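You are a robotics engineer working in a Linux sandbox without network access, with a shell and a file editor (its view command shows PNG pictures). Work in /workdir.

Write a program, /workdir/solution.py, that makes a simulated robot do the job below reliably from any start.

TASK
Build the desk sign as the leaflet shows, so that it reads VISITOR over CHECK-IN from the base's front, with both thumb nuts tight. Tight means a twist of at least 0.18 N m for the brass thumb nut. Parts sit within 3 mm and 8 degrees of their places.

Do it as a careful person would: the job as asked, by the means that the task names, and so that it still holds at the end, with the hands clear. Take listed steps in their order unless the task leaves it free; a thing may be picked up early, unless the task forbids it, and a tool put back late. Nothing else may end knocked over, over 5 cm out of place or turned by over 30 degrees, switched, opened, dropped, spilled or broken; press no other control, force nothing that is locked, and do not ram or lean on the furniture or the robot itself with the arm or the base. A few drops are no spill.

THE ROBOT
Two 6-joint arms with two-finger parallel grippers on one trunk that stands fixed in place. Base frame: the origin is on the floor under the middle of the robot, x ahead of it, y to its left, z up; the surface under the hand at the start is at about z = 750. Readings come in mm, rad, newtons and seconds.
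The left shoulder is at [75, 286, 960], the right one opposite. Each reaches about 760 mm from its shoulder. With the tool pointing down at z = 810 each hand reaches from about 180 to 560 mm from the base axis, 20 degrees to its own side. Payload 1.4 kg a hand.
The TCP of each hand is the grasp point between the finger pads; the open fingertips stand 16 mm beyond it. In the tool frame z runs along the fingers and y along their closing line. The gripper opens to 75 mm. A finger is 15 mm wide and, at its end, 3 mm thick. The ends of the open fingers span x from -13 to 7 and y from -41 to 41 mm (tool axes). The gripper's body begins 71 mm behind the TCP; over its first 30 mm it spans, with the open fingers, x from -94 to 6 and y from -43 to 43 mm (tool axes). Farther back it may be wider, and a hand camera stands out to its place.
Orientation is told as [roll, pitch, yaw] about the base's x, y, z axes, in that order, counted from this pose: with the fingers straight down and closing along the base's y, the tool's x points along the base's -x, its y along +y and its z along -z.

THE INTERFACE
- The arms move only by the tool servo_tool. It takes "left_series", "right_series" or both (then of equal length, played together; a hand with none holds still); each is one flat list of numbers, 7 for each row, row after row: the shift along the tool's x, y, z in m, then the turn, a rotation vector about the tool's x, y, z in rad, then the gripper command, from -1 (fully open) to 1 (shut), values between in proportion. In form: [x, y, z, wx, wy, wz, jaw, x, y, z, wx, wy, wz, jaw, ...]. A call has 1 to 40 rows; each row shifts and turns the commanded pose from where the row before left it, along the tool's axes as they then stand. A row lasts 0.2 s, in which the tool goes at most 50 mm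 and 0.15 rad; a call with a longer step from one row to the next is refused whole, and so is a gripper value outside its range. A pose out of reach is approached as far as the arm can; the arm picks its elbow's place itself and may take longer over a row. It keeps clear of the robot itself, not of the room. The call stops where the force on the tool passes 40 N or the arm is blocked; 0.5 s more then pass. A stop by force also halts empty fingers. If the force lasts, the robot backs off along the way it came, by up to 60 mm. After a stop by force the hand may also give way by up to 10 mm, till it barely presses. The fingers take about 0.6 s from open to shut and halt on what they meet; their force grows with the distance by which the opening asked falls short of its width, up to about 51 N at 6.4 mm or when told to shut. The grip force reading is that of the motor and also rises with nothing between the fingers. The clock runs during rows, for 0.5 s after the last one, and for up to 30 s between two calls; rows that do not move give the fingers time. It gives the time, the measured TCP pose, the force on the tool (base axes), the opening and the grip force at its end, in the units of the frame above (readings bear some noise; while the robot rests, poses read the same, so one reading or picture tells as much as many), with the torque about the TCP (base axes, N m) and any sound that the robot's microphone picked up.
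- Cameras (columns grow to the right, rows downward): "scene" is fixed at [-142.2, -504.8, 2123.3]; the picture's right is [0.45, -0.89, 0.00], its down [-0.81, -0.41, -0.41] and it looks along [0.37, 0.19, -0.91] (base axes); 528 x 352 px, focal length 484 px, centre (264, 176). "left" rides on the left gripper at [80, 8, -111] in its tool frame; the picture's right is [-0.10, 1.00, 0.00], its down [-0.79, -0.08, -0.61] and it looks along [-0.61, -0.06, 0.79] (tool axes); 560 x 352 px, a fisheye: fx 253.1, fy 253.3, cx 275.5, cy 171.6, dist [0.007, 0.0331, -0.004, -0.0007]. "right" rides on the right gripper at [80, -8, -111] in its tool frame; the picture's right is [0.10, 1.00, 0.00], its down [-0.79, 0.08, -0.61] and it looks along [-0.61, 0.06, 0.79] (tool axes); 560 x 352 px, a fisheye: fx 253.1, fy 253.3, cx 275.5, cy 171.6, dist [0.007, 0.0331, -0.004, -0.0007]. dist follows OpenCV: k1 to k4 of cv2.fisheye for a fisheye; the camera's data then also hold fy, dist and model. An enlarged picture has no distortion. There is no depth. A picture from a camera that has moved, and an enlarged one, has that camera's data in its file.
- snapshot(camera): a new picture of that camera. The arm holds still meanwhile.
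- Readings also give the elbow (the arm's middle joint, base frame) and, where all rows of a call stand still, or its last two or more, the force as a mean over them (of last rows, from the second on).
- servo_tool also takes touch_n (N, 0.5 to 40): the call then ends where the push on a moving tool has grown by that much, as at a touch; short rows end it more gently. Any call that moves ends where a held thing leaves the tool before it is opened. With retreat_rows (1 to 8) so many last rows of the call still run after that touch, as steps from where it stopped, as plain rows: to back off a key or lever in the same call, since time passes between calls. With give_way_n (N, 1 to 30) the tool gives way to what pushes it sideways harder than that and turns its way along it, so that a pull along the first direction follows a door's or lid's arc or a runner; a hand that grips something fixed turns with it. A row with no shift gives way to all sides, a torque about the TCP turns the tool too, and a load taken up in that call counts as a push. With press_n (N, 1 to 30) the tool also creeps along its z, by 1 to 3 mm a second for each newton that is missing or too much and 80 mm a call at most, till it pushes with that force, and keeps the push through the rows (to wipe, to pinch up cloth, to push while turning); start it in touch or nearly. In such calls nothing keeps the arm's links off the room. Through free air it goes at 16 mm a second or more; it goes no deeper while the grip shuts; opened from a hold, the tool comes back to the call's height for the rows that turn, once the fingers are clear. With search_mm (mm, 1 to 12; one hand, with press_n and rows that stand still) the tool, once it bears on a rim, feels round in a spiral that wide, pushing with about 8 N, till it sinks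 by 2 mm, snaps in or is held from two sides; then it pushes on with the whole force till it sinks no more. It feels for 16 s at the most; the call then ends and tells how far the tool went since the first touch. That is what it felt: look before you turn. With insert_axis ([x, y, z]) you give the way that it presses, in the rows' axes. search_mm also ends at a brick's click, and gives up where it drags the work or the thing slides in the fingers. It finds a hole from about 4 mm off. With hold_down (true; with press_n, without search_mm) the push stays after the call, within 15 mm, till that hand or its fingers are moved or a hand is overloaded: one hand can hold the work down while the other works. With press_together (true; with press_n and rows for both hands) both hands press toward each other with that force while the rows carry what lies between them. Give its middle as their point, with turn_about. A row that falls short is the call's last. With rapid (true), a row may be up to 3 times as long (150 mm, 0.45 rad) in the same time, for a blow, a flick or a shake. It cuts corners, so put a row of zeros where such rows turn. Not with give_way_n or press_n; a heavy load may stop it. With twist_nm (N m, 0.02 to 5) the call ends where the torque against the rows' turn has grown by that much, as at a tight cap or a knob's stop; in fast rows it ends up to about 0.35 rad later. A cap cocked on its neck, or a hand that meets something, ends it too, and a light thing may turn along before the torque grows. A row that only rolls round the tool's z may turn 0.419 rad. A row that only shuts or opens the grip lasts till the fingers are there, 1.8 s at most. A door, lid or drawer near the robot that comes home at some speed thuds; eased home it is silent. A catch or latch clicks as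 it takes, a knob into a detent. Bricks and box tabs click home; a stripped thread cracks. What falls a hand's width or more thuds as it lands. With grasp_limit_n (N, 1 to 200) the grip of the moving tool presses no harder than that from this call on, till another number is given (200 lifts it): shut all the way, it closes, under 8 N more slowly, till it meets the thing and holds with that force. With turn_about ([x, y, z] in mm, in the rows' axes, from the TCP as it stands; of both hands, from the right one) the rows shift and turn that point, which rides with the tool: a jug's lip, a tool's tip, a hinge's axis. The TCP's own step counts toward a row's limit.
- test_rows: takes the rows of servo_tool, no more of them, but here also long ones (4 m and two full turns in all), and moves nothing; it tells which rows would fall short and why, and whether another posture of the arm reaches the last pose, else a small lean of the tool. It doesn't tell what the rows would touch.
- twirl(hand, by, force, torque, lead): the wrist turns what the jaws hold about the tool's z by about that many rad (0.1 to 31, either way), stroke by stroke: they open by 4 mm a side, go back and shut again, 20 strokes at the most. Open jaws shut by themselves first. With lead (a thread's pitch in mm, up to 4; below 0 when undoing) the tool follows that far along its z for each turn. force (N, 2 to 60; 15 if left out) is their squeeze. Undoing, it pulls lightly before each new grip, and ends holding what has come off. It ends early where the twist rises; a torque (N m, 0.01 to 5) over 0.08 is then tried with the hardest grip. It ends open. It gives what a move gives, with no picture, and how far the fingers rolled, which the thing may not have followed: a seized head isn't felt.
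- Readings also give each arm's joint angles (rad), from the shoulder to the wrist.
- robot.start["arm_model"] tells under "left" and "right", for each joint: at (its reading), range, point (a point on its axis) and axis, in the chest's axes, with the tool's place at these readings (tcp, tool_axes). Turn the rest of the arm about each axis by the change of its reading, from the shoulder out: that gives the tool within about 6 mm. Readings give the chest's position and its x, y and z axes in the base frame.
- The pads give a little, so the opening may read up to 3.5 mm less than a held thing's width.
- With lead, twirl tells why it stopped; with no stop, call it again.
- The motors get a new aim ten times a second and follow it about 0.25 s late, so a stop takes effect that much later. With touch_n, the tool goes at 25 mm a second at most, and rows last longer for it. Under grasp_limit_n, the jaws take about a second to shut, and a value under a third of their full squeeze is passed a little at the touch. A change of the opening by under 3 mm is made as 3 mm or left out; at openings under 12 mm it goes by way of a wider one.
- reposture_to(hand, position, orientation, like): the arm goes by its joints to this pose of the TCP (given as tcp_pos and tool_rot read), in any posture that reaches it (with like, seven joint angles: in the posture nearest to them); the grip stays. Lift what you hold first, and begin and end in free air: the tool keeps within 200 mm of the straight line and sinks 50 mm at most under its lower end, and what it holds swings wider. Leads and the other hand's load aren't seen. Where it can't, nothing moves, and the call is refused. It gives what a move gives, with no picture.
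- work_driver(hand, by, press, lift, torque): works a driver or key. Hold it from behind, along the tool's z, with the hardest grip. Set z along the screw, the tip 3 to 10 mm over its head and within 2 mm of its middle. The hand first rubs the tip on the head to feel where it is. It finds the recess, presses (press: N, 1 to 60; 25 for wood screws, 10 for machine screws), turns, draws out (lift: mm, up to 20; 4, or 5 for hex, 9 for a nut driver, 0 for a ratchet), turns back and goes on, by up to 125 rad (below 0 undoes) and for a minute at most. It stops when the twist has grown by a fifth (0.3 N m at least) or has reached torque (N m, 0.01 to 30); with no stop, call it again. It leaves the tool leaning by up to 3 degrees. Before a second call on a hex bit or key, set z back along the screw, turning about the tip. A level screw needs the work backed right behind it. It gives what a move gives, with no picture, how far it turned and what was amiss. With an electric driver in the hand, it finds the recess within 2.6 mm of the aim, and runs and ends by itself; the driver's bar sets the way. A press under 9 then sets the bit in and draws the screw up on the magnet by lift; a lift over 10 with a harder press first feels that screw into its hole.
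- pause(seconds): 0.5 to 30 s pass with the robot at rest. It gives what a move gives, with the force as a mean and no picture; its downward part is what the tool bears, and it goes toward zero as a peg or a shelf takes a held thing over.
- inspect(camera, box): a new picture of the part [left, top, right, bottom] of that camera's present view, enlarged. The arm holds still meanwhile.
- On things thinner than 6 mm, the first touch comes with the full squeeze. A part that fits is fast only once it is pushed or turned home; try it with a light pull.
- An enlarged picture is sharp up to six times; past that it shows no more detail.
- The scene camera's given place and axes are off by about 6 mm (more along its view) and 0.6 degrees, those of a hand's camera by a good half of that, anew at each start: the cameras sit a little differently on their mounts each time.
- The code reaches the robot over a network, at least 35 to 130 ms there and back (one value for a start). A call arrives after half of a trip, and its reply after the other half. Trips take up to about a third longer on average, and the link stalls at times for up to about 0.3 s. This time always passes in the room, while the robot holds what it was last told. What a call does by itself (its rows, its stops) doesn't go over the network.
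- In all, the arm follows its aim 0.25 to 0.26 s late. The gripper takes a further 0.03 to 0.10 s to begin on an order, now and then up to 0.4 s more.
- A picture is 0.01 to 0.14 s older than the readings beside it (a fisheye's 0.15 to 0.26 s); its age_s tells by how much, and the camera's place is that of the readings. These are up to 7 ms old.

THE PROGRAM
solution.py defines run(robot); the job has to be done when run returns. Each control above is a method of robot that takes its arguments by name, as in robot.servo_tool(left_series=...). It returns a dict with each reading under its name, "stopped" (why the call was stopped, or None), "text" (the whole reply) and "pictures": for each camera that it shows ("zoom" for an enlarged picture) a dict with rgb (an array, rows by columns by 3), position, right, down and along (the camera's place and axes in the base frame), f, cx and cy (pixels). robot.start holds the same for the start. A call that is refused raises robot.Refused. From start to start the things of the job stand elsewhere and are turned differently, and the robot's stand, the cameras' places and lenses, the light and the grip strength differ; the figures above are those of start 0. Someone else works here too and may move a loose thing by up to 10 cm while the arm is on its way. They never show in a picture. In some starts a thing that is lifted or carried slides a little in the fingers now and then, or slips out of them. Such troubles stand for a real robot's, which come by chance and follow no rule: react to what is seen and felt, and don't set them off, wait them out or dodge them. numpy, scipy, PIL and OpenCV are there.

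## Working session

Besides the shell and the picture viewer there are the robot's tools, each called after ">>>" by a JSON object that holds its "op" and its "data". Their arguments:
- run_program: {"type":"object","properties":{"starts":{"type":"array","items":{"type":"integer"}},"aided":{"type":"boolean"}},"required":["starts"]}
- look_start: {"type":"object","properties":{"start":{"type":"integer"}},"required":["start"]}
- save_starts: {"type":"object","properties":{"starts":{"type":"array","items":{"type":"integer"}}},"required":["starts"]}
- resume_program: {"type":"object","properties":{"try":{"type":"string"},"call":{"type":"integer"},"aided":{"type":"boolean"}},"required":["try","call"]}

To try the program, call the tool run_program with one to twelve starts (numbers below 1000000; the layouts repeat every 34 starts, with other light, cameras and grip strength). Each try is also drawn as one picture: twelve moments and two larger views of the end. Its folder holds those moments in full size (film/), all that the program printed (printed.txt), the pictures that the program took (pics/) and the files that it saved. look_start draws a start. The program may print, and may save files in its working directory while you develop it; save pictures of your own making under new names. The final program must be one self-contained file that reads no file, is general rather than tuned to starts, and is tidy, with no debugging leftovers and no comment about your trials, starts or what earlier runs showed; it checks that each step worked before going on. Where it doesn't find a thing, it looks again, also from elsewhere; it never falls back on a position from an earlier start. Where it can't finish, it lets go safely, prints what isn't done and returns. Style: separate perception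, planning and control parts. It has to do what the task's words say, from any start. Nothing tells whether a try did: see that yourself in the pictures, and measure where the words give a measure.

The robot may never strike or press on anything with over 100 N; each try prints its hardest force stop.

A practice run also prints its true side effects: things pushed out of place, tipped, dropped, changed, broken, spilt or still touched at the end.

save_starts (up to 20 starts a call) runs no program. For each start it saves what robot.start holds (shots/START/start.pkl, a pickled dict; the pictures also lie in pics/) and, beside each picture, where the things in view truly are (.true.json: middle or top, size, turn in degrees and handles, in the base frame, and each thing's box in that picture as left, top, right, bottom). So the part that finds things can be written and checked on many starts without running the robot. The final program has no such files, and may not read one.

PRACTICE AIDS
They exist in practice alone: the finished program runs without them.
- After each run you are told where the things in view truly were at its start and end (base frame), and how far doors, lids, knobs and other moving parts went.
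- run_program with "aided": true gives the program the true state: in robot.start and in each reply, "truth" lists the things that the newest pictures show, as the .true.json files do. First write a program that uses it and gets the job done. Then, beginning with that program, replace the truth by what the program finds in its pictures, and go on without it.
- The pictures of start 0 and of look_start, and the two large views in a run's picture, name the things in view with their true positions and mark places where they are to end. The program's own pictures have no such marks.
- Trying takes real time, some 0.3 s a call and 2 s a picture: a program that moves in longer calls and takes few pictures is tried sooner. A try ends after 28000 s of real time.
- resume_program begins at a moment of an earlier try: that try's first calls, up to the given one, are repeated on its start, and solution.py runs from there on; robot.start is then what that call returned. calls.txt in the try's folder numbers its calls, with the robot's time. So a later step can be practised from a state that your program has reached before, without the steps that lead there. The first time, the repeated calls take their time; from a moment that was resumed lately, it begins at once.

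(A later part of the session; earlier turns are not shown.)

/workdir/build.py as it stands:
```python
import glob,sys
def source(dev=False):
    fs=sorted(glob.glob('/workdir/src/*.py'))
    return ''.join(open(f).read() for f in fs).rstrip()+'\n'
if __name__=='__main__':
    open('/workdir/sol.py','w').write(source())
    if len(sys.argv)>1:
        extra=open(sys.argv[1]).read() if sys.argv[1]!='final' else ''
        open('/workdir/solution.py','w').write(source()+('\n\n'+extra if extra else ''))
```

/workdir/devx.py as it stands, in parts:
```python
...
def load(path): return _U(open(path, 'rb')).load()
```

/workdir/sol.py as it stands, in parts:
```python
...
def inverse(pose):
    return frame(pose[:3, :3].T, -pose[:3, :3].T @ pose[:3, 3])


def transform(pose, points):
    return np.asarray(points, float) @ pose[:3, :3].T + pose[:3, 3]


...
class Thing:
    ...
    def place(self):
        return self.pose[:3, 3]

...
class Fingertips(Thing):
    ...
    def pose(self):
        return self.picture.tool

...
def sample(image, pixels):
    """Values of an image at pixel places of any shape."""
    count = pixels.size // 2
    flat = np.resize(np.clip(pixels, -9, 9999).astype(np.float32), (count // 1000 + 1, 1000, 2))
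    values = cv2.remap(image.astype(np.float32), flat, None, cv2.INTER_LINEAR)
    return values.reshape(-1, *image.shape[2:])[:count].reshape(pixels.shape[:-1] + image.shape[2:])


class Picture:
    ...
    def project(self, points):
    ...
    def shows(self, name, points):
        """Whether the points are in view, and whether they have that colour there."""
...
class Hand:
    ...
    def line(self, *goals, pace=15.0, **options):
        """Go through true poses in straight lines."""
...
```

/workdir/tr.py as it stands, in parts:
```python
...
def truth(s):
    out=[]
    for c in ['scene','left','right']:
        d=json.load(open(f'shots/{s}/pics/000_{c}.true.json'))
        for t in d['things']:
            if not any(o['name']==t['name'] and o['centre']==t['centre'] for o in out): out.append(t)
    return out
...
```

```bash
cd /workdir; cat e1.py; echo ------; cat e4.py
```

```text
exec(open('/workdir/devx.py').read())
def run(robot):
    H = {k: Hand(robot, k) for k in ('left', 'right')}; C = load_cal(H); h = H['right']
    base = C['base']; things = [base, *C['rails'], *C['tiles'], *C['nuts'], *C['trays'], C['leaflet'], C['stand']]
    H['left'].follow([H['left'].arm.backward(tool_down((200, 520, 985), 55 * DEG))])
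    G = tile_grasps(); done = []; rng = np.random.default_rng(1); stats = []
    def travel(tool):
        pts = gripper_points(round(h.gap))
        if h.held: pts = np.r_[pts, load_points(h.held, h.grip)]
        t0 = time.time(); route = plan_route(h.arm, h.joints, h.posture_for(tool), pts, [t for t in things if t is not h.held])
        h.follow(route); print('  travel', len(route), round(time.time() - t0, 1), rel(tool, h.tool))
    for slot in (1, 2, 6):
        # pose of the tile whose low corner is at (x, y, z) from the slot's corner; x, y toward the middle
        SX = 1 if (start_number() + slot) % 2 else -1
        def target(x, y, z, beta=11, alpha=4.5, sx=SX):
            corner = np.array([sx * (6.6 - x), slot_y(slot, 8) + 15.6 - y, BASE_TOP + z])
            return base.pose @ frame(rot_y(sx * beta * DEG) @ rot_x(-alpha * DEG), corner) @ shift(-sx * 6, -15, 24)
        goal = target(3, 3, -3); goal2 = target(.6, .6, -7, 0, 0); best = (np.inf,)
        for flip in (np.eye(4), frame(rot_z(np.pi))):
            gs = [(g, grasp_cost(h.arm, g, goal @ flip, things) + grasp_cost(h.arm, g, goal2 @ flip, things)) for g in G if g.width == 12 and (goal @ flip @ g.tool)[1, 0] < 0]
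            for t in C['tiles']:
                if t in done or t.place[1] > base.place[1] - 200: continue
                for g, c in gs:
                    if np.isfinite(c): best = min(best, (c + grasp_cost(h.arm, g, t.pose, [x for x in things if x is not t]), t, g, flip), key=lambda b: b[0])
        if len(best) < 4: continue
        c, tile, g, flip = best; others = [x for x in things if x is not tile]
        print('SLOT', slot, SX, c, tile.place, 'tilt', np.arccos(-g.tool[2, 2]) / DEG, g.tool[:3, 3])
        h.jaw = 1 - 2 * open_gap(g) / 75
        travel(backed(tile.pose @ g.tool, APPROACH))
        p = h.look(); old = tile.pose
        fit = refine(tile, [p], others, (6, 3, 2), np.r_[LEVEL[:5], .5]); print('  look', fit, deg6(difference(old, tile.pose)))
        h.line(tile.pose @ g.tool); print('  down', rel(tile.pose @ g.tool, h.tool))
        print('  trim', h.trim(tile.pose @ g.tool, 1.2), rel(tile.pose @ g.tool, h.tool))
        h.set_gap(0)
        grip = inverse(h.tool) @ tile.pose; nominal = inverse(g.tool)
        d = rel(nominal, grip); h.held = tile; tile.held = True; h.grip = nominal @ twist_frame(np.r_[d[0] * DEG, 0, 0, 0, d[4], d[5]])
        h.line(raised(h.tool, LIFT))
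        def in_hand(p, s=1.0):
            tile.pose = p.tool @ h.grip
            fit = refine(tile, [p], [], (3, 2, 1), spread_along(p.tool, np.r_[.5 * DEG, 1 * DEG * s, .5 * DEG, s, .5, s]))
            new = inverse(p.tool) @ tile.pose; return new, f'hand {fit:.2f} {rel(nominal, new)}'
        tile.pose = h.tool @ h.grip; p = h.zoom(transform(tile.pose, tile.solids[0].corners)); h.grip, txt = in_hand(p); print(' ', txt); show(p, [tile], 'hand')
        travel(target(4, 7, 50) @ flip @ inverse(h.grip))
        def measure(want, tag):
            pts = np.r_[transform(h.tool @ h.grip, tile.solids[0].corners), transform(base.pose, box_corners((-24, slot_y(slot, 8) - 60, 22), (24, slot_y(slot, 8) + 16, 22)))]
            p = h.zoom(pts); grip, txt = in_hand(p); old = base.pose
            fit = refine(base, [p], [tile, *done], (4, 2, 1), np.r_[1e-5, 1e-5, 1 * DEG, 3, 3, 1.])
            m = inverse(base.pose) @ tile.pose @ inverse(flip); c = transform(m, (6 * SX, 15, -24)); c = np.array([6.6 - SX * c[0], slot_y(slot, 8) + 15.6 - c[1], c[2] - BASE_TOP])
            print(f'  {tag} {txt} base {fit:.2f}', deg6(difference(old, base.pose))[3:], 'corner', c, 'rot', rel(want, tile.pose @ inverse(flip))[:3]); show(p, [tile, base], f's{slot} {tag}')
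            return flip @ inverse(inverse(h.tool) @ tile.pose), c
        back, c = measure(target(4, 7, 50), 'high')
        def felt():
            c = transform(inverse(base.pose) @ h.tool @ inverse(back), (6 * SX, 15, -24)); return np.array([6.6 - SX * c[0], slot_y(slot, 8) + 15.6 - c[1], c[2] - BASE_TOP])
        for trial in range(6):
            at = lambda *a: target(*a) @ back
            h.line(at(3.2, 4, 12), pace=10); h.line(at(3.2, 4, 3), pace=4); h.trim(at(3.2, 4, 3), 1.8, 1)
            pt = transform(inverse(back), (6 * SX, 15, -24)); F = lambda x, y, z: base.pose[:3, :3] @ (SX * x, y, -z)
            h.push([(at(3.2, 4, -4.5), F(0, 0, 0))], pt, 3)
            back, c0 = measure(target(4, 4.5, 5), 'touch')
            ray = unit(transform(tile.pose @ inverse(flip), (6 * SX, 15, -24)) - h.arm.true_camera(h.joints)[:3, 3]); r = (ray @ base.pose[:3, :3]) * [-SX, -1, 1]
            ts = np.arange(-8, 8, .05); cs = c0 + ts[:, None] * r
            floor = np.where((cs[:, 0] > 0) & (cs[:, 1] > 0), -np.minimum((13.2 - cs[:, 0]) * np.tan(11 * DEG), (31.2 - cs[:, 1]) * np.tan(4.5 * DEG)), 0)
            t = ts[np.argmax(cs[:, 2] < floor)]; tile.pose = shift(*(t * ray)) @ tile.pose; h.grip = inverse(h.tool) @ tile.pose; back = flip @ inverse(h.grip); c1 = felt()
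            S = (2, 3)[trial % 2]; z = min(c1[2], -1.8) - .3
            h.push([(at(.4, .2, z), F(3, 3, S * 2 - 2))], pt, 4); f2 = f3 = felt()
            if f2[0] > 1.6 or f2[1] > 1.4:
                h.push([(at(.4, .2, z), F(4.5, 4.5, S * 2 - 3))], pt, 4); f3 = felt()
            h.push([(at(.7, .3, -4.5, 9, 3.5), F(2.3, 2.3, 4)), (at(.5, .3, -6, 6, 2.5), F(1.7, 1.7, 5.5)), (at(.3, .2, -7, 3, 1.5), F(1.5, 1.5, 7))], pt, 5); f4 = f5 = felt()
            if f4[2] < -4:
                h.push([(at(.5, .5, -7, 0, 0), F(0, 0, 5))], pt, 6); f5 = felt()
            print('   fin', brief(h)); stats.append(np.r_[slot * 10 + S, c0, c1, f2, f3, f4, f5])
            h.relax()
            if trial < 5: h.line(raised(h.tool, 18), pace=6); h.line(at(4, 5, 20))
        h.set_gap(open_gap(g)); h.held = None; tile.held = False; tile.pose = target(.6, .6, -7, 0, 0); done.append(tile)
        h.line(backed(h.tool, APPROACH)); print('  band', h.band * 1000)
        p = h.look(); show(p, [base, *done], 'after')
    np.savetxt('stats.txt', stats, '%d' + ' |%4.1f %4.1f %4.1f' * 6); print(' ' * 3000)
------
exec(open('/workdir/devx.py').read())
def run(robot):
    H = {k: Hand(robot, k) for k in ('left', 'right')}; C = load_cal(H); h = H['right']
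    base = C['base']; things = [base, *C['rails'], *C['tiles'], *C['nuts'], *C['trays'], C['leaflet'], C['stand']]
    H['left'].follow([H['left'].arm.backward(tool_down((200, 520, 985), 55 * DEG))])
    def travel(tool):
        pts = gripper_points(round(h.gap))
        if h.held: pts = np.r_[pts, load_points(h.held, h.grip)]
        t0 = time.time(); route = plan_route(h.arm, h.joints, h.posture_for(tool), pts, [t for t in things if t is not h.held])
        h.follow(route, pace=35 if h.held else 60); print('  travel', len(route), round(time.time() - t0, 1), rel(tool, h.tool))
    for slotted in (False,):
        rail = [Rail(r.pose, r.slotted) for r in C['rails'] if r.slotted == slotted][0]; things = [t for t in things if not (isinstance(t, Rail) and t.slotted == slotted)] + [rail]
        if rail.pose[0, 0] < 0: rail.pose = rail.pose @ frame(rot_z(np.pi))
        others = [x for x in things if x is not rail]
        gs = [Grasp(shift(0, -115, -6) @ frame(rot_x(a * DEG) @ rot_z(np.pi / 2) @ FINGERS_DOWN) @ shift(0, 0, -16), 28, a / 30) for a in (0, 10, 20)]
        g = min(gs, key=lambda g: grasp_cost(h.arm, g, rail.pose, others)); print('RAIL', g.cost, grasp_cost(h.arm, g, rail.pose, others), rail.place); h.jaw = 1 - 2 * open_gap(g) / 75
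        travel(backed(rail.pose @ g.tool, 60)); p = h.look(); old = rail.pose
        print(' rail', refine(rail, [p], others, (6, 3, 2), np.r_[LEVEL[:5], 1]), deg6(difference(old, rail.pose)))
        h.line(rail.pose @ g.tool); print(' trim', h.trim(rail.pose @ g.tool, 1.2))
        h.set_gap(0); nominal = inverse(g.tool); d = rel(nominal, inverse(h.tool) @ rail.pose); print(' grip', d, brief(h))
        h.grip = nominal @ twist_frame(np.r_[d[0] * DEG, 0, 0, 0, d[4], d[5]]); h.held = rail
        h.line(raised(h.tool, LIFT)); print(brief(h))
        def in_hand(p):
            rail.pose = p.tool @ h.grip
            fit = refine(rail, [p], [], (3, 2, 1), spread_along(p.tool, np.r_[.5 * DEG, 1.5 * DEG, .5 * DEG, 1.5, .5, 1]))
            h.grip = inverse(p.tool) @ rail.pose; print(f'  hand {fit:.2f}', rel(nominal, h.grip))
        p = h.look(); in_hand(p); show(p, [rail], 'held')
        level = POST_STEPS[1][1] if slotted else POST_TIP; seat = POST_STEPS[0 if slotted else 1][1]
        def at(x, y, z, far, yaw=0): return base.pose @ frame(rot_z(yaw / 304) @ rot_x((far - z) / 304), (x, y - POST_Y, level + z)) @ shift(0, POST_Y, 0) @ inverse(h.grip)
        def felt(): return (transform(inverse(base.pose) @ h.tool @ h.grip, [(0, -POST_Y, 0), (0, POST_Y, 0)]) - [(0, -POST_Y, level), (0, POST_Y, level)]).ravel()
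        top = POST_TIP - level
        travel(at(-30, 0, top + 30, top + 30)); h.line(at(-30, 0, top + 10, top + 12))
        p = h.look(); in_hand(p); old = base.pose
        print(' base', refine(base, [p], [x for x in things if x is not base], (3, 2, 1), np.r_[1e-5, 1e-5, .5 * DEG, 3, 3, 1]), deg6(difference(old, base.pose)), felt()); show(p, [rail, base], 'beside')
        h.line(at(0, 0, top + 6, top + 10), pace=10); h.trim(at(0, 0, top + 6, top + 10), 1.0); print(' above', felt())
        if slotted: h.line(at(0, 0, 4, 12), pace=6); h.trim(at(0, 0, 4, 12), 1.0); print(' over', felt())
        p = h.zoom(transform(h.tool @ h.grip, box_corners((-18, -170, 0), (18, -134, 14)))); show(p, [], 'hole')
        near, far = (transform(h.grip, (0, y, 0)) for y in (-POST_Y, POST_Y))
        h.push([(at(0, 0, -5, 7), (0, 0, 0))], near, 3); print(' near', felt(), brief(h))
        h.push([(at(0, 0, -6, -9), (0, 0, 0))], far, 4); print(' far', felt(), brief(h))
        h.push([(at(0, 0, -6, -9, w), (0, 0, 0)) for w in (9, -9, 0)], far, 3); print(' swept', felt(), brief(h))
        z = seat - level
        h.line(at(0, 0, z + 1, z + 1), pace=6, strains=None); print(' down', felt(), brief(h))
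        h.push([(at(0, 0, z - 1, z - 1), (0, 0, -2))], transform(h.grip, (0, -60, 0)), 3); print(' seated', felt(), brief(h))
        h.relax(); h.set_gap(open_gap(g)); h.held = None; rail.pose = base.pose @ shift(0, 0, seat); h.line(backed(h.tool, 75))
        p = h.look(); old = rail.pose; print(' check', refine(rail, [p], others, (4, 2, 1), np.r_[[1 * DEG] * 3, 3, 3, 3]), deg6(difference(old, rail.pose))); show(p, [rail, base], 'after')
    nut = min(C['nuts'], key=lambda n: n.place[1]); others = [x for x in things if x is not nut]
    nut.pose = frame(None, nut.place)
    gs = [Grasp(frame(rot_z(a * DEG) @ FINGERS_DOWN, (0, 0, 12)), 26, 0) for a in range(0, 360, 15)]
    g = min(gs, key=lambda g: grasp_cost(h.arm, g, nut.pose, others)); h.jaw = 1 - 2 * open_gap(g) / 75
    travel(backed(nut.pose @ g.tool, 45))
    p = h.zoom(transform(nut.pose, box_corners((-20, -20, -10), (20, 20, 10)))); old = nut.pose
    print('nut', refine(nut, [p], others, (6, 3, 2), np.r_[1e-5, 1e-5, 1e-5, 9, 9, .7]), deg6(difference(old, nut.pose)))
    h.line(nut.pose @ g.tool); h.trim(nut.pose @ g.tool, 1.0)
    h.set_gap(0); nominal = inverse(g.tool)
    m = inverse(h.tool) @ nut.pose; h.grip = frame(nominal[:3, :3], m[:3, 3] * (1, 0, 1)); h.held = nut
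    h.line(raised(h.tool, LIFT))
    def in_hand(p):
        nut.pose = p.tool @ h.grip
        fit = refine(nut, [p], [], (3, 2, 1), spread_along(p.tool, np.r_[.5 * DEG, 1.5 * DEG, 1e-5, 1, .5, 1]))
        new = inverse(p.tool) @ nut.pose; print(f'  hand {fit:.2f}', new[:3, 3], new[:3, 2]); return new
    def above(z, yaw): return tool_down(transform(base.pose, (0, -POST_Y, POST_TIP + z + 8)), yaw * DEG) @ shift(*-h.grip[:3, 3])
    def felt(): return transform(inverse(base.pose) @ h.tool @ h.grip, (0, 0, -8)) - (0, -POST_Y, POST_TIP)
    def measure(tag):
        p = h.zoom(np.r_[transform(h.tool @ h.grip, box_corners((-15, -15, -10), (15, 15, 10))), transform(base.pose, box_corners((-9, -161, 60), (9, -143, 140)))])
        h.grip = in_hand(p); old = base.pose
        print(tag, 'base', refine(base, [p], [x for x in things if x is not base], (3, 2, 1), np.r_[1e-5, 1e-5, 1e-5, 2, 2, .5]), deg6(difference(old, base.pose))[3:], 'felt', felt()); show(p, [nut, base], tag)
    travel(above(30, 90)); h.line(above(16, 90)); measure('90'); h.line(above(3, 90), pace=4); print('trim', h.trim(above(3, 90), .7, 4), felt())
    pt = h.grip[:3, 3]
    h.push([(above(-6, 90), (0, 0, 0))], pt, 3); print('touch', felt(), brief(h))
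    h.push([(above(-10, 90), (0, 0, -3))], pt, 3); print('press', felt(), brief(h))
    z = felt()[2]
    h.push([(above(z - .5, a), (0, 0, -3)) for a in range(82, -101, -8)], pt, 60); print('turned', felt(), brief(h))
    h.relax(); h.push([(above(z + 2, -100), (0, 0, 4))], pt, 3); print('pull', felt(), brief(h)); h.line(above(z, -100))
    h.grip = shift(0, 0, 12); z = -11
    for k in range(22):
        h.relax(); h.set_gap(50)
        h.follow([h.posture_for(above(z, a)) for a in range(-100, 101, 8)], dwell=0); f = felt()
        if k % 4 == 0:
            p = h.zoom(transform(base.pose, box_corners((-20, -172, 120), (20, -132, 155)))); nut.pose = base.pose @ shift(0, -POST_Y, 141)
            print('  height', refine(nut, [p], [], (5, 3, 2), np.r_[1e-5, 1e-5, 1e-5, .1, .1, 5]), nut.place[2] - 750); show(p, [nut], 'stroke')
        h.set_gap(0, grasp_limit_n=14)
        stop = h.push([(above(z, a), (0, 0, -1)) for a in range(92, -101, -8)], pt, 60); print('stroke', k, f, felt(), brief(h), round(h.joints[5], 2), re.findall('sound.*', h.reading['text']))
        if h.reading['right_moment'][2] > .2: break
    h.relax(); h.set_gap(50); h.follow([h.posture_for(above(z, a)) for a in np.arange(-100, 31, 8)], dwell=0)
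    p = h.zoom(transform(base.pose, box_corners((-20, -172, 120), (20, -132, 155)))); show(p, [], 'seated')
    h.set_gap(0, grasp_limit_n=200); yaw = heading(-h.tool[:3, 0]) / DEG; q = h.joints; start = h.tool
    for k in range(1, 13 if start_number() == 5 else 4):
        h.send([q + (0, 0, 0, 0, 0, .015 * k * (1 + k / 12))], rest=2); print('tighten', k, round(heading(-h.tool[:3, 0]) / DEG - yaw, 1), brief(h), re.findall('sound.*', h.reading['text']))
    h.relax(); h.set_gap(50); h.line(raised(h.tool, 50)); print(' ' * 3000)
```

```bash
cd /workdir; cat sv.py tr.py mont.py o.py xl.py | head -120; ls shots/0 shots/0/pics runs | head -60; ls cal
```

```text
import pickle,glob,numpy as np,cv2
def load(s):
    f=sorted(glob.glob(f'/workdir/runs/00[78]_start{s}/data.pkl'))[-1]
    return pickle.load(open(f,'rb'))
if __name__=='__main__':
    import sys
    from mont import mont
    d=load(int(sys.argv[1])); tags=sys.argv[2].split(',')
    mont([p['rgb'][...,::-1] for t in tags for p in d['pics'] if p['tag']==t],'v/a.png',int(sys.argv[3]),float(sys.argv[4]))
import json,glob,pickle
def truth(s):
    out=[]
    for c in ['scene','left','right']:
        d=json.load(open(f'shots/{s}/pics/000_{c}.true.json'))
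        for t in d['things']:
            if not any(o['name']==t['name'] and o['centre']==t['centre'] for o in out): out.append(t)
    return out
if __name__=='__main__':
  for s in range(34):
    T=truth(s); d=pickle.load(open(f'shots/{s}/start.pkl','rb'))
    print(s,len(T),'L',d['left_tcp_pos'],'R',d['right_tcp_pos'],'cam',d['pictures']['scene']['position'],d['pictures']['scene']['f'])
    print('    ',' '.join(f"{t['name'].replace('letter ','').replace(' tile','').replace(' rail','R')}({t['centre'][0]:.0f},{t['centre'][1]:.0f},{t['centre'][2]:.0f}|{t['yaw']:.0f}{'|T'+str(t['tilt']) if t['tilt'] else ''})" for t in T))
import sys,cv2,numpy as np
def mont(files,out,cols=2,scale=1.0):
    ims=[cv2.imread(f) if isinstance(f,str) else f for f in files]
    if scale!=1: ims=[cv2.resize(i,None,fx=scale,fy=scale,interpolation=cv2.INTER_CUBIC) for i in ims]
    h=max(i.shape[0] for i in ims); w=max(i.shape[1] for i in ims)
    rows=(len(ims)+cols-1)//cols
    M=np.zeros((rows*h,cols*w,3),np.uint8)
    for k,i in enumerate(ims):
        M[k//cols*h:k//cols*h+i.shape[0],k%cols*w:k%cols*w+i.shape[1]]=i
    cv2.imwrite(out,M)
if __name__=='__main__':
    mont(sys.argv[4:],sys.argv[1],int(sys.argv[2]),float(sys.argv[3]))
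from off import *
class U(pickle.Unpickler):
    def find_class(s,m,n): return getattr(sol,n) if hasattr(sol,n) and m in('sol','__main__') else super().find_class(m,n)
ims=[]
for s in (5,0,3,16):
    C=U(open(f'cal/cal{s}.pkl','rb')).load(); b=C['base']; pics=C['pics']['left']+C['pics']['right']
    X,Y=np.meshgrid(np.arange(230,-60,-1.),np.arange(200,-200,-1.),indexing='ij'); P=transform(b.pose,np.stack([X,Y,0*X+14],-1))
    acc=np.zeros(X.shape+(3,)); W=np.zeros(X.shape)+1e-30
    for p in pics:
        seen,_=p.shows('blue',P); d=np.linalg.norm(P-p.eye,axis=-1); w=seen*(300/d)**10
        acc+=w[...,None]*sample(p.rgb,p.project(P)); W+=w
    im=np.clip(acc/W[...,None]*1.5,0,255).astype('u1')[...,::-1].copy()
    for y in range(-200,200,50): cv2.line(im,(200-y,0),(200-y,8),(0,255,0))
    for x in range(-50,230,50): cv2.line(im,(0,230-x),(8,230-x),(0,255,0))
    ims.append(im); print(s,[(r.slotted,transform(inverse(b.pose),r.place)) for r in C['rails']])
mont(ims,'/tmp/m.png',2,2)
"""experiment helpers"""
import numpy as np, pickle, time
from scipy.spatial.transform import Rotation as Rot
np.set_printoptions(precision=3,suppress=True,linewidth=200)
R0=np.diag([-1.,1,-1]); SG={'right':1,'left':-1}
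def rx(a): c,s=np.cos(a),np.sin(a); return np.array([[1,0,0],[0,c,-s],[0,s,c]])
def ry(a): c,s=np.cos(a),np.sin(a); return np.array([[c,0,s],[0,1,0],[-s,0,c]])
def rz(a): c,s=np.cos(a),np.sin(a); return np.array([[c,-s,0],[s,c,0],[0,0,1]])
def T(R=np.eye(3),p=(0,0,0)):
    M=np.eye(4); M[:3,:3]=R; M[:3,3]=p; return M
def inv(M): return T(M[:3,:3].T,-M[:3,:3].T@M[:3,3])
L1,L2,L3,BEND=264.,252.24,74.,1.811; TOOL=np.array([44,0,166.3])
LO=np.array([-2.5,-1.536,.035,-1.536,-1.536,-2.059]); HI=np.array([2.5,2.059,3.054,1.536,1.536,2.059])
def canon(side,q): s=SG[side]; return np.array([s*q[0],q[1],q[3],q[4],-s*(q[5]-np.pi/2),s*q[6]])
def fk(side,c):
    a1=c[1]-np.pi/2; a2=c[1]+c[2]-BEND; a3=c[1]+c[2]+c[3]-np.pi/2
    r=20+L1*np.cos(a1)+L2*np.cos(a2)+L3*np.cos(a3); z=960-L1*np.sin(a1)-L2*np.sin(a2)-L3*np.sin(a3)
    R=rz(c[0])@ry(a3-np.pi/2)@rx(c[4])@R0@rz(c[5])
    return T(R,np.array([60+r*np.cos(c[0]),-300*SG[side]+r*np.sin(c[0]),z])+R@TOOL)
def ik(side,M,margin=0.02):
    R=M[:3,:3]; W=M[:3,3]-R@TOOL-[60,-300*SG[side],960]
    az=np.arctan2(W[1],W[0]); Q=rz(-az)@R; z=Q[:,2]
    roll=np.arcsin(np.clip(z[1],-1,1)); th=np.arctan2(-z[0],-z[2]); a3=th+np.pi/2
    S=(ry(th)@rx(roll)@R0).T@Q; spin=np.arctan2(S[1,0],S[0,0])
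    r=np.hypot(W[0],W[1])-20-L3*np.cos(a3); h=-W[2]-L3*np.sin(a3)
    k=(r*r+h*h-L1*L1-L2*L2)/(2*L1*L2)
    if abs(k)>1: return None
    b=np.arccos(k); a1=np.arctan2(h,r)-np.arctan2(L2*np.sin(b),L1+L2*np.cos(b)); a2=a1+b
    c=np.array([az,a1+np.pi/2,a2-a1-np.pi/2+BEND,0,roll,spin]); c[3]=a3+np.pi/2-c[1]-c[2]
    return c if np.all(c>LO+margin) and np.all(c<HI-margin) else None
def pose(x,y,z,yaw=0,pitch=0,roll=0):
    "degrees; pitch, roll about the yawed axes"
    return T(rz(np.radians(yaw))@ry(np.radians(pitch))@rx(np.radians(roll))@R0,(x,y,z))
def read(r,side): return T(Rot.from_euler('xyz',r[side+'_tool_rot']).as_matrix()@R0,r[side+'_tcp_pos'])
class X:
    def __init__(s,robot):
        s.robot=robot; s.last=robot.start; s.cmd={k:read(robot.start,k) for k in SG}; s.jaw={k:-1. for k in SG}; s.log=[]; s.pics=[]
    def q(s,side): return canon(side,s.last[side+'_joint angles'])
    def tcp(s,side): return read(s.last,side)
    def path(s,side,Ms,settle=2,**kw):
        rows=[]; c=s.cmd[side]
        for M in Ms:
            d=inv(c)@M; rows.append([*(d[:3,3]/1000),*Rot.from_matrix(d[:3,:3]).as_rotvec(),s.jaw[side]]); c=M
        rows+=[[0]*6+[s.jaw[side]]]*settle
        for i in range(0,len(rows),40):
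            r=s.robot.servo_tool(**{side+'_series':[float(v) for w in rows[i:i+40] for v in w]},**kw); s.last=r
            if r['stopped']: break
        s.cmd[side]=c
        if r['stopped'] or 'short' in r['text']:
            print('STOP',r['stopped'],[l for l in r['text'].split('\n') if 'short' in l]); s.cmd[side]=s.tcp(side)
        s.log.append((side,s.cmd[side],{k:v for k,v in r.items() if k not in('pictures','text')}))
        return r
    def joints(s,side,c1,settle=2,speed=1,**kw):
        c0=ik(side,s.cmd[side],-1)
        for n in range(1,200):
            Ms=[fk(side,c0+(c1-c0)*i/n) for i in range(n+1)]
            D=[inv(a)@b for a,b in zip(Ms,Ms[1:])]
            if all(np.linalg.norm(d[:3,3])<45*speed and Rot.from_matrix(d[:3,:3]).magnitude()<.14*speed for d in D): break
        return s.path(side,Ms[1:],settle,**kw)
    def line(s,side,M,step=40,settle=2,**kw):
        A=s.cmd[side]; w=Rot.from_matrix(M[:3,:3]@A[:3,:3].T).as_rotvec(); d=M[:3,3]-A[:3,3]
        n=int(max(1,np.ceil(np.linalg.norm(d)/step),np.ceil(np.linalg.norm(w)/.14)))
        return s.path(side,[T(Rot.from_rotvec(w*i/n).as_matrix()@A[:3,:3],A[:3,3]+d*i/n) for i in range(1,n+1)],settle,**kw)
    def grip(s,side,gap,**kw):
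        s.jaw[side]=float(np.clip(1-2*gap/75,-1,1)); return s.path(side,[],3,**kw)
    def snap(s,side,tag='',box=None):
        r=s.robot.snapshot(camera=side) if box is None else s.robot.inspect(camera=side,box=[float(b) for b in box])
        p=dict(r['pictures'][side if box is None else 'zoom']); p.update(side=side,tag=tag,truth=r.get('truth'),reading={k:v for k,v in s.last.items() if k not in('pictures','text','truth')},cmd=s.cmd.get(side))
        s.pics.append(p); return p
    def save(s): pickle.dump(dict(log=s.log,pics=s.pics),open('data.pkl','wb'))
runs:
003_start0
004_start0
005_start3
005_start5
006_start12
006_start5
007_start0
007_start1
007_start10
007_start11
007_start2
007_start3
007_start4
007_start5
007_start6
007_start7
007_start8
007_start9
008_start12
008_start13
008_start14
008_start15
008_start16
008_start17
008_start18
008_start19
008_start20
008_start21
008_start22
009_start0
010_start0
010_start5
011_start0
011_start5
012_start5
013_start0
013_start5
014_start0
014_start5
015_start0
015_start5
016_start0
016_start5
017_start5
018_start5
019_start5
020_start0
020_start5

shots/0:
pics
start.pkl

shots/0/pics:
000_left.json
000_left.png
000_left.true.json
000_right.json
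000_right.png
cal0.pkl
cal1.pkl
cal10.pkl
cal11.pkl
cal12.pkl
cal13.pkl
cal14.pkl
cal15.pkl
cal16.pkl
cal17.pkl
cal18.pkl
cal19.pkl
cal2.pkl
cal20.pkl
cal21.pkl
cal22.pkl
cal3.pkl
cal4.pkl
cal5.pkl
cal6.pkl
cal7.pkl
cal8.pkl
cal9.pkl
```

View /workdir/start0/pics/000_scene.png

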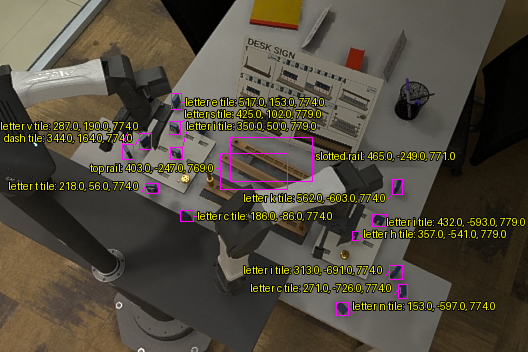

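```bash
cd /workdir; python - <<'E'
from tr import truth
import json
print(json.dumps(truth(1)[0])); 
for s in range(34):
    T=truth(s)
    print(s,' '.join(f"{t['name'].replace('letter ','').replace(' tile','').replace(' rail','R')[:4]}({t['centre'][0]:.0f},{t['centre'][1]:.0f}{','+str(round(t['centre'][2])) if round(t['centre'][2]) not in (774,) else ''}|{t['yaw']:.0f}{'|T'+str(round(t['tilt'])) if t['tilt'] else ''})" for t in T))
E
```

```text
{"name": "slotted rail", "centre": [566.0, -200.0, 771.0], "size": [336.0, 28.0, 14.0], "yaw": -90.0, "tilt": 0, "foot_top_z": [764.0, 778.0], "box": [214, 75, 275, 141]}
0 slot(465,-249,771|-92) topR(403,-247,769|-92) c(186,-86|82) h(357,-541,779|-90) e(517,153|-179) c(271,-726|-159) k(562,-603|-175) dash(344,164|169) i(350,50,779|-90) n(153,-597|66) v(287,190|-121) i(432,-593,779|-90) s(425,102,779|-90) i(313,-691|169) t(218,56|-65) o(506,-478|-56)
1 slot(566,-200,771|-90) topR(504,-200,769|-90) c(317,134|112) h(449,-500,779|-90) e(592,69|-85) c(289,-284|-141) k(661,-454|-179) dash(276,36|118) i(450,100,779|-90) n(278,-498|-106) v(401,201,764|180|T70) i(524,-552,779|-90) s(525,152,779|-90) i(273,-642|-148) t(363,254|-98) o(606,-459|64)
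2 slot(515,-266,771|-89) topR(453,-267,769|-89) c(420,186|-167) h(396,-547,779|-96) e(610,36|16) c(253,-541|59) k(589,-628|-43) dash(198,128|129) i(400,50,779|-90) n(264,-318|-53) v(283,-113|-158) i(465,-606,779|-96) s(475,102,779|-90) i(346,-636|172) t(235,-79|67) o(539,-583|106)
3 slot(567,-183,771|-92) topR(505,-181,769|-92) c(415,267|15) h(444,-484,779|-93) e(574,14|18) c(255,-279|32) k(665,-505|-71) dash(375,152,779|-90) i(450,100,779|-90) n(309,-289|-24) v(309,-102|-150) i(516,-540,779|-93) s(525,152,779|-90) i(437,-634|-39) t(254,-143|178) o(546,-378|-164)
4 slot(528,-176,771|95) topR(454,-200,769|-90) c(196,117|150) h(399,-500,779|-90) e(578,148|143) c(416,-623|4) k(599,-567|90) dash(419,229|-14) i(400,100,779|-90) n(201,-407|159) v(194,-79|132) i(474,-552,779|-90) s(475,152,779|-90) i(213,-340|167) t(265,-159|-108) o(557,-433|80)
5 slot(516,-150,771|-90) topR(454,-150,769|-90) c(244,169|-66) h(400,-449,779|-93) e(584,92|25) c(243,-409|-49) k(516,-410|-56) dash(217,88|69) i(400,150,779|-90) n(267,-95|-80) v(356,311|-171) i(472,-504,779|-93) s(475,202,779|-90) i(239,-220|-13) t(256,23|-75) o(532,-356|85)
6 slot(466,-200,771|-90) topR(404,-200,769|-90) c(213,135|-4) h(349,-500,779|-90) e(496,26|-67) c(319,-612|14) k(517,-536|166) dash(211,51|29) i(350,100,779|-90) n(368,-611|39) v(243,255|94) i(424,-552,779|-90) s(425,152,779|-90) i(349,-552,779|-90) t(222,-250|147) o(493,-414|-163)
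7 slot(567,-248,771|-86) topR(505,-252,769|-86) c(292,73|-154) h(440,-537,779|-90) e(597,15|81) c(327,-307|-155) k(627,-487|-5) dash(295,-26|81) i(455,58,779|-93) n(406,-669|-37) v(380,62,779|-93) i(515,-588,779|-90) s(532,107,779|-93) i(310,-670|-70) t(285,-239|165) o(572,-551|-122)
8 slot(516,-245,771|-87) topR(454,-247,769|-87) c(351,216|77) h(399,-550,779|-90) e(596,130|80) c(225,-521|-137) k(438,-450|-150) dash(235,-144|143) i(400,50,779|-90) n(229,-637|-39) v(231,-241|-61) i(474,-602,779|-90) s(475,102,779|-90) i(251,-439|-144) t(263,-191|140) o(619,-654|-124)
9 slot(466,-200,771|-90) topR(404,-200,769|-90) c(282,274|21) h(335,-487,779|-94) e(539,38|34) c(187,-597|127) k(660,-476|49) dash(275,152,779|-90) i(350,100,779|-90) n(172,-495|-53) v(191,132|75) i(406,-545,779|-94) s(425,152,779|-90) i(200,-326,765|18|T90) t(350,48,779|-90) o(480,-598|88)
10 slot(567,-215,771|-89) topR(505,-216,769|-89) c(274,98|-43) h(449,-500,779|-90) e(521,-20,756|-17|T90) c(248,-481|-151) k(660,-427|73) dash(432,236|130) i(450,100,779|-90) n(466,-631|-48) v(276,-15|123) i(524,-552,779|-90) s(525,152,779|-90) i(257,-273|-72) t(426,195|175) o(667,-494|-109)
11 slot(517,-84,771|-85) topR(455,-89,769|-85) c(266,387|8) h(399,-400,779|-90) e(578,139|-61) c(350,-542|90) k(541,-440|91) dash(217,244|-150) i(400,200,779|-90) n(276,-288|-130) v(234,83|10) i(474,-452,779|-90) s(475,252,779|-90) i(399,-452,779|-90) t(400,148,779|-90) o(658,-378|122)
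12 slot(466,-185,771|-89) topR(404,-185,769|-89) c(300,1|-154) h(349,-500,779|-90) e(555,165|-61) c(304,-390,765|166|T90) k(512,-452|-115) dash(196,-182|-77) i(331,123,779|-87) n(153,-471|-104) v(198,-27|-79) i(424,-552,779|-90) s(403,178,779|-87) i(237,-668|89) t(245,-173|-74) o(525,-556|87)
13 slot(516,-150,771|-90) topR(454,-150,769|-90) c(263,228|31) h(399,-450,779|-90) e(540,207|120) c(262,-288|-91) k(590,-536|-99) dash(418,273|-40) i(400,150,779|-90) n(399,-398,779|-90) v(270,-24|25) i(474,-502,779|-90) s(475,202,779|-90) i(231,-437|-170) t(268,-80|-41) o(646,-373|32)
14 slot(466,-250,771|-89) topR(404,-250,769|-89) c(350,102,779|-90) h(349,-550,779|-90) e(492,15|-125) c(149,-537|145) k(458,-669|153) dash(206,134|-123) i(350,50,779|-90) n(179,-488|-15) v(268,215|91) i(424,-602,779|-90) s(425,102,779|-90) i(203,-248|0) t(308,204|-129) o(494,-620|142)
15 slot(466,-150,771|-90) topR(404,-150,769|-90) c(350,202,779|-90) h(349,-450,779|-90) e(544,281|146) c(196,-354,756|-116|T90) k(410,-348|29) dash(308,303|-4) i(350,150,779|-90) n(349,-398,779|-90) v(199,57|-25) i(424,-502,779|-90) s(425,202,779|-90) i(280,-600|-98) t(350,98,779|-90) o(485,-367|-167)
16 slot(515,-99,771|-88) topR(453,-101,769|-88) c(221,26|-47) h(399,-400,779|-90) e(532,303|-177) c(376,-299|158) k(601,-399|94) dash(378,343|-83) i(400,200,779|-90) n(199,-501|153) v(258,-53|-14) i(474,-452,779|-90) s(475,252,779|-90) i(413,-510|-146) t(400,148,779|-90) o(629,-486|0)
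17 slot(516,-155,771|-90) topR(454,-155,769|-90) c(342,279|128) h(396,-459,779|-92) e(616,206|-140) c(358,-629|0) k(528,-366|-92) dash(327,327|125) i(400,150,779|-90) n(254,-611|69) v(210,-71|105) i(470,-513,779|-92) s(475,202,779|-90) i(216,-548|-149) t(400,98,779|-90) o(564,-498|7)
18 slot(565,-199,771|-87) topR(503,-202,769|-87) c(450,152,779|-90) h(449,-500,779|-90) e(495,228|-21) c(302,-526|168) k(610,-558|89) dash(340,-211|96) i(450,100,779|-90) n(283,-329|40) v(333,48|158) i(524,-552,779|-90) s(525,152,779|-90) i(441,-400|177) t(304,-55|100) o(674,-580|-95)
19 slot(466,-150,771|-90) topR(404,-150,769|-90) c(192,124,756|-99|T90) h(329,-437,779|-92) e(472,86|-146) c(229,-198|126) k(558,-459|-125) dash(204,81|-155) i(350,150,779|-90) n(317,-600|163) v(294,275|-169) i(402,-491,779|-92) s(425,202,779|-90) i(159,-489|-104) t(251,307|70) o(473,-349|153)
20 slot(516,-146,771|-93) topR(454,-143,769|-93) c(405,267|22) h(399,-450,779|-90) e(618,128|-145) c(210,-446|-178) k(550,-518|-162) dash(237,233|49) i(400,150,779|-90) n(243,-208|121) v(196,1|-49) i(474,-502,779|-90) s(475,202,779|-90) i(414,-352|-32) t(209,-119|46) o(512,-341|174)
21 slot(516,-250,771|-90) topR(454,-250,769|-90) c(238,49|-110) h(399,-550,779|-90) e(555,18|93) c(241,-478|131) k(651,-496|-14) dash(264,-8|39) i(400,50,779|-90) n(399,-498,779|-90) v(220,117|-160) i(474,-602,779|-90) s(475,102,779|-90) i(225,-542|77) t(237,-300|-98) o(420,-663|79)
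22 slot(566,-229,771|-93) topR(504,-227,769|-93) c(276,-77|-92) h(449,-500,779|-90) e(546,217|180) c(272,-227|-85) k(591,-557|161) dash(267,-10|-167) i(450,100,779|-90) n(469,-646|8) v(423,216|70) i(524,-552,779|-90) s(525,152,779|-90) i(448,-402|14) t(253,133|99) o(563,-612|-137)
23 slot(516,-100,771|-90) topR(454,-100,769|-90) c(354,347|-10) h(399,-400,779|-90) e(581,161|8) c(266,-485|-36) k(553,-357|-93) dash(383,300|149) i(400,200,779|-90) n(399,-348,779|-90) v(240,171|115) i(474,-452,779|-90) s(475,252,779|-90) i(403,-523|-135) t(279,-124|-118) o(623,-404|-53)
24 slot(566,-250,771|-90) topR(504,-250,769|-90) c(394,178|146) h(449,-550,779|-90) e(524,155|65) c(369,-713|76) k(521,-446|12) dash(375,102,779|-90) i(450,50,779|-90) n(304,-543|41) v(329,-307|-41) i(524,-602,779|-90) s(525,102,779|-90) i(307,-645|90) t(319,-143|114) o(576,-487|132)
25 slot(532,-174,771|-94) topR(470,-170,769|-94) c(295,-82|90) h(399,-500,779|-90) e(430,218|129) c(267,-614|-92) k(549,-374|37) dash(262,190|172) i(400,100,779|-90) n(272,-312|113) v(250,-3|-13) i(474,-552,779|-90) s(475,152,779|-90) i(204,-443|-156) t(362,271|166) o(593,-492|70)
26 slot(516,-250,771|-90) topR(454,-250,769|-90) c(223,113|163) h(405,-541,779|-86) e(614,46|136) c(256,-189|-150) k(521,-660|69) dash(409,159|65) i(400,50,779|-90) n(257,-343|109) v(221,-243|65) i(483,-588,779|-86) s(475,102,779|-90) i(373,-706|-43) t(258,-52|45) o(608,-626|-8)
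27 slot(466,-254,771|-92) topR(404,-253,769|-92) c(209,100|-123) h(347,-562,779|-90) e(589,42|-120) c(184,-661|-30) k(517,-486|-135) dash(349,168|5) i(350,50,779|-90) n(215,-266|-115) v(206,11|81) i(422,-615,779|-90) s(425,102,779|-90) i(170,-493|27) t(349,-2,779|-90) o(392,-684|-102)
28 slot(466,-200,771|-90) topR(404,-200,769|-90) c(178,234|-137) h(349,-500,779|-90) e(401,-8|-18) c(226,-199|-138) k(484,-594|-26) dash(229,-126|-162) i(349,100,779|-90) n(201,-333|29) v(179,24|-169) i(424,-552,779|-90) s(424,152,779|-90) i(309,-614|-15) t(356,5|171) o(496,-462|96)
29 slot(466,-200,771|-90) topR(404,-200,769|-90) c(355,225|-43) h(349,-500,779|-90) e(562,44|-24) c(162,-508|117) k(468,-480|-61) dash(199,229|-168) i(349,100,779|-90) n(222,-182|70) v(224,69|-75) i(424,-552,779|-90) s(424,152,779|-90) i(186,-322|85) t(195,-18|-38) o(408,-397|4)
30 slot(566,-200,771|-90) topR(504,-200,769|-90) c(450,152,779|-90) h(458,-491,779|-91) e(604,137|-19) c(309,-547|175) k(534,-441,779|-91) dash(405,195|6) i(450,100,779|-90) n(415,-647|88) v(311,-61|3) i(532,-545,779|-91) s(525,152,779|-90) i(263,-225|-106) t(322,170|-50) o(605,-565|5)
31 slot(478,-75,771|95) topR(404,-100,769|-90) c(357,304|-178) h(349,-400,779|-90) e(580,151|48) c(191,-243|-177) k(486,-502|168) dash(185,324,756|-44|T90) i(350,200,779|-90) n(303,-515|156) v(221,137|-114) i(424,-452,779|-90) s(425,252,779|-90) i(187,-57|135) t(309,319|-16) o(464,-274|19)
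32 slot(566,-300,771|-90) topR(504,-300,769|-90) c(291,10|-152) h(449,-600,779|-90) e(635,-52|35) c(272,-377|142) k(577,-544|23) dash(313,-314|39) i(449,0,779|-90) n(323,-593|-108) v(339,-98|117) i(524,-652,779|-90) s(525,52,779|-90) i(248,-661|35) t(407,110|89) o(690,-668|-82)
33 slot(515,-250,771|-93) topR(453,-247,769|-93) c(391,87,779|-86) h(399,-550,779|-90) e(533,86|-9) c(192,-431|-143) k(548,-618|-84) dash(369,176|86) i(395,35,779|-86) n(182,-617|86) v(215,27|-170) i(474,-602,779|-90) s(466,92,779|-86) i(240,-439|-26) t(398,-17,779|-86) o(588,-581|-45)
```

```bash
cd /workdir; cat > o.py <<'E'
from off import *
class U(pickle.Unpickler):
    def find_class(s,m,n): return getattr(sol,n) if hasattr(sol,n) and m in('sol','__main__') else super().find_class(m,n)
ims=[]
for s in (5,4):
    C=U(open(f'cal/cal{s}.pkl','rb')).load(); b=C['base']; pics=C['pics']['left']+C['pics']['right']
    X,Y=np.meshgrid(np.arange(230,-60,-1.),np.arange(200,-200,-1.),indexing='ij'); P=transform(b.pose,np.stack([X,Y,0*X+14],-1))
    acc=np.zeros(X.shape+(3,)); W=np.zeros(X.shape)+1e-30
    for p in pics:
        seen,_=p.shows('blue',P); d=np.linalg.norm(P-p.eye,axis=-1); w=seen*(300/d)**10
        acc+=w[...,None]*sample(p.rgb,p.project(P)); W+=w
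    im=np.clip(acc/W[...,None]*1.5,0,255).astype('u1')[...,::-1].copy()
    for y in range(-200,200,50): cv2.line(im,(200-y,0),(200-y,8),(0,255,0))
    for x in range(-50,230,50): cv2.line(im,(0,230-x),(8,230-x),(0,255,0))
    ims.append(cv2.resize(im,None,fx=1.7,fy=1.7)); print(s,[(r.slotted,transform(inverse(b.pose),r.place)) for r in C['rails']])
top=np.hstack(ims); rows=[]
for s in (1,3,16,17,20,21):
    C=U(open(f'cal/cal{s}.pkl','rb')).load(); b=C['base']; pics=C['pics']['left']+C['pics']['right']; row=[]
    for n in C['nuts']:
        print(s,transform(inverse(b.pose),n.place),n.pose[:3,2])
        ps=sorted([p for p in pics if p.shows('brass',n.place[None])[0][0]],key=lambda p:np.linalg.norm(p.eye-n.place))[:5]
        for p in (ps*5)[:5]:
            row.append(cv2.resize(cv2.getRectSubPix(p.rgb[...,::-1].copy(),(46,46),tuple(p.project(n.place))),(136,136),interpolation=cv2.INTER_CUBIC))
    rows.append(np.hstack((row+[0*row[0]]*10)[:10]))
cv2.imwrite('/tmp/m.png',np.vstack([top,np.clip(np.vstack(rows)*1.4,0,255).astype('u1')]))
E
python o.py
```

```text
5 [(False, array([94.34,  0.17, 13.86])), (True, array([156.54,   0.18,  13.93]))]
4 [(False, array([94.44,  0.09, 13.83])), (True, array([168.84,  24.21,  13.77]))]
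1 [  -6.05 -252.46   20.84] [0. 0. 1.]
1 [-46.82 203.54  11.31] [ 0.16 -0.7   0.69]
3 [ -19.91 -271.54   20.93] [0. 0. 1.]
3 [-22.48 190.47  10.13] [ 0. -0.  1.]
16 [-51.07 201.27  11.05] [-0. -0.  1.]
16 [ -36.46 -176.86    7.74] [-0. -0.  1.]
17 [  34.   -238.59   20.65] [-0. -0.  1.]
17 [ 45.55 200.62   8.75] [-0.58  0.46  0.68]
20 [  13.97 -251.3    20.91] [0. 0. 1.]
20 [ -5.6  192.08  12.36] [ 0.01 -1.    0.05]
21 [-35.17 248.96  20.97] [0. 0. 1.]
21 [   9.62 -204.88   11.91] [-0.1   0.85  0.51]
```

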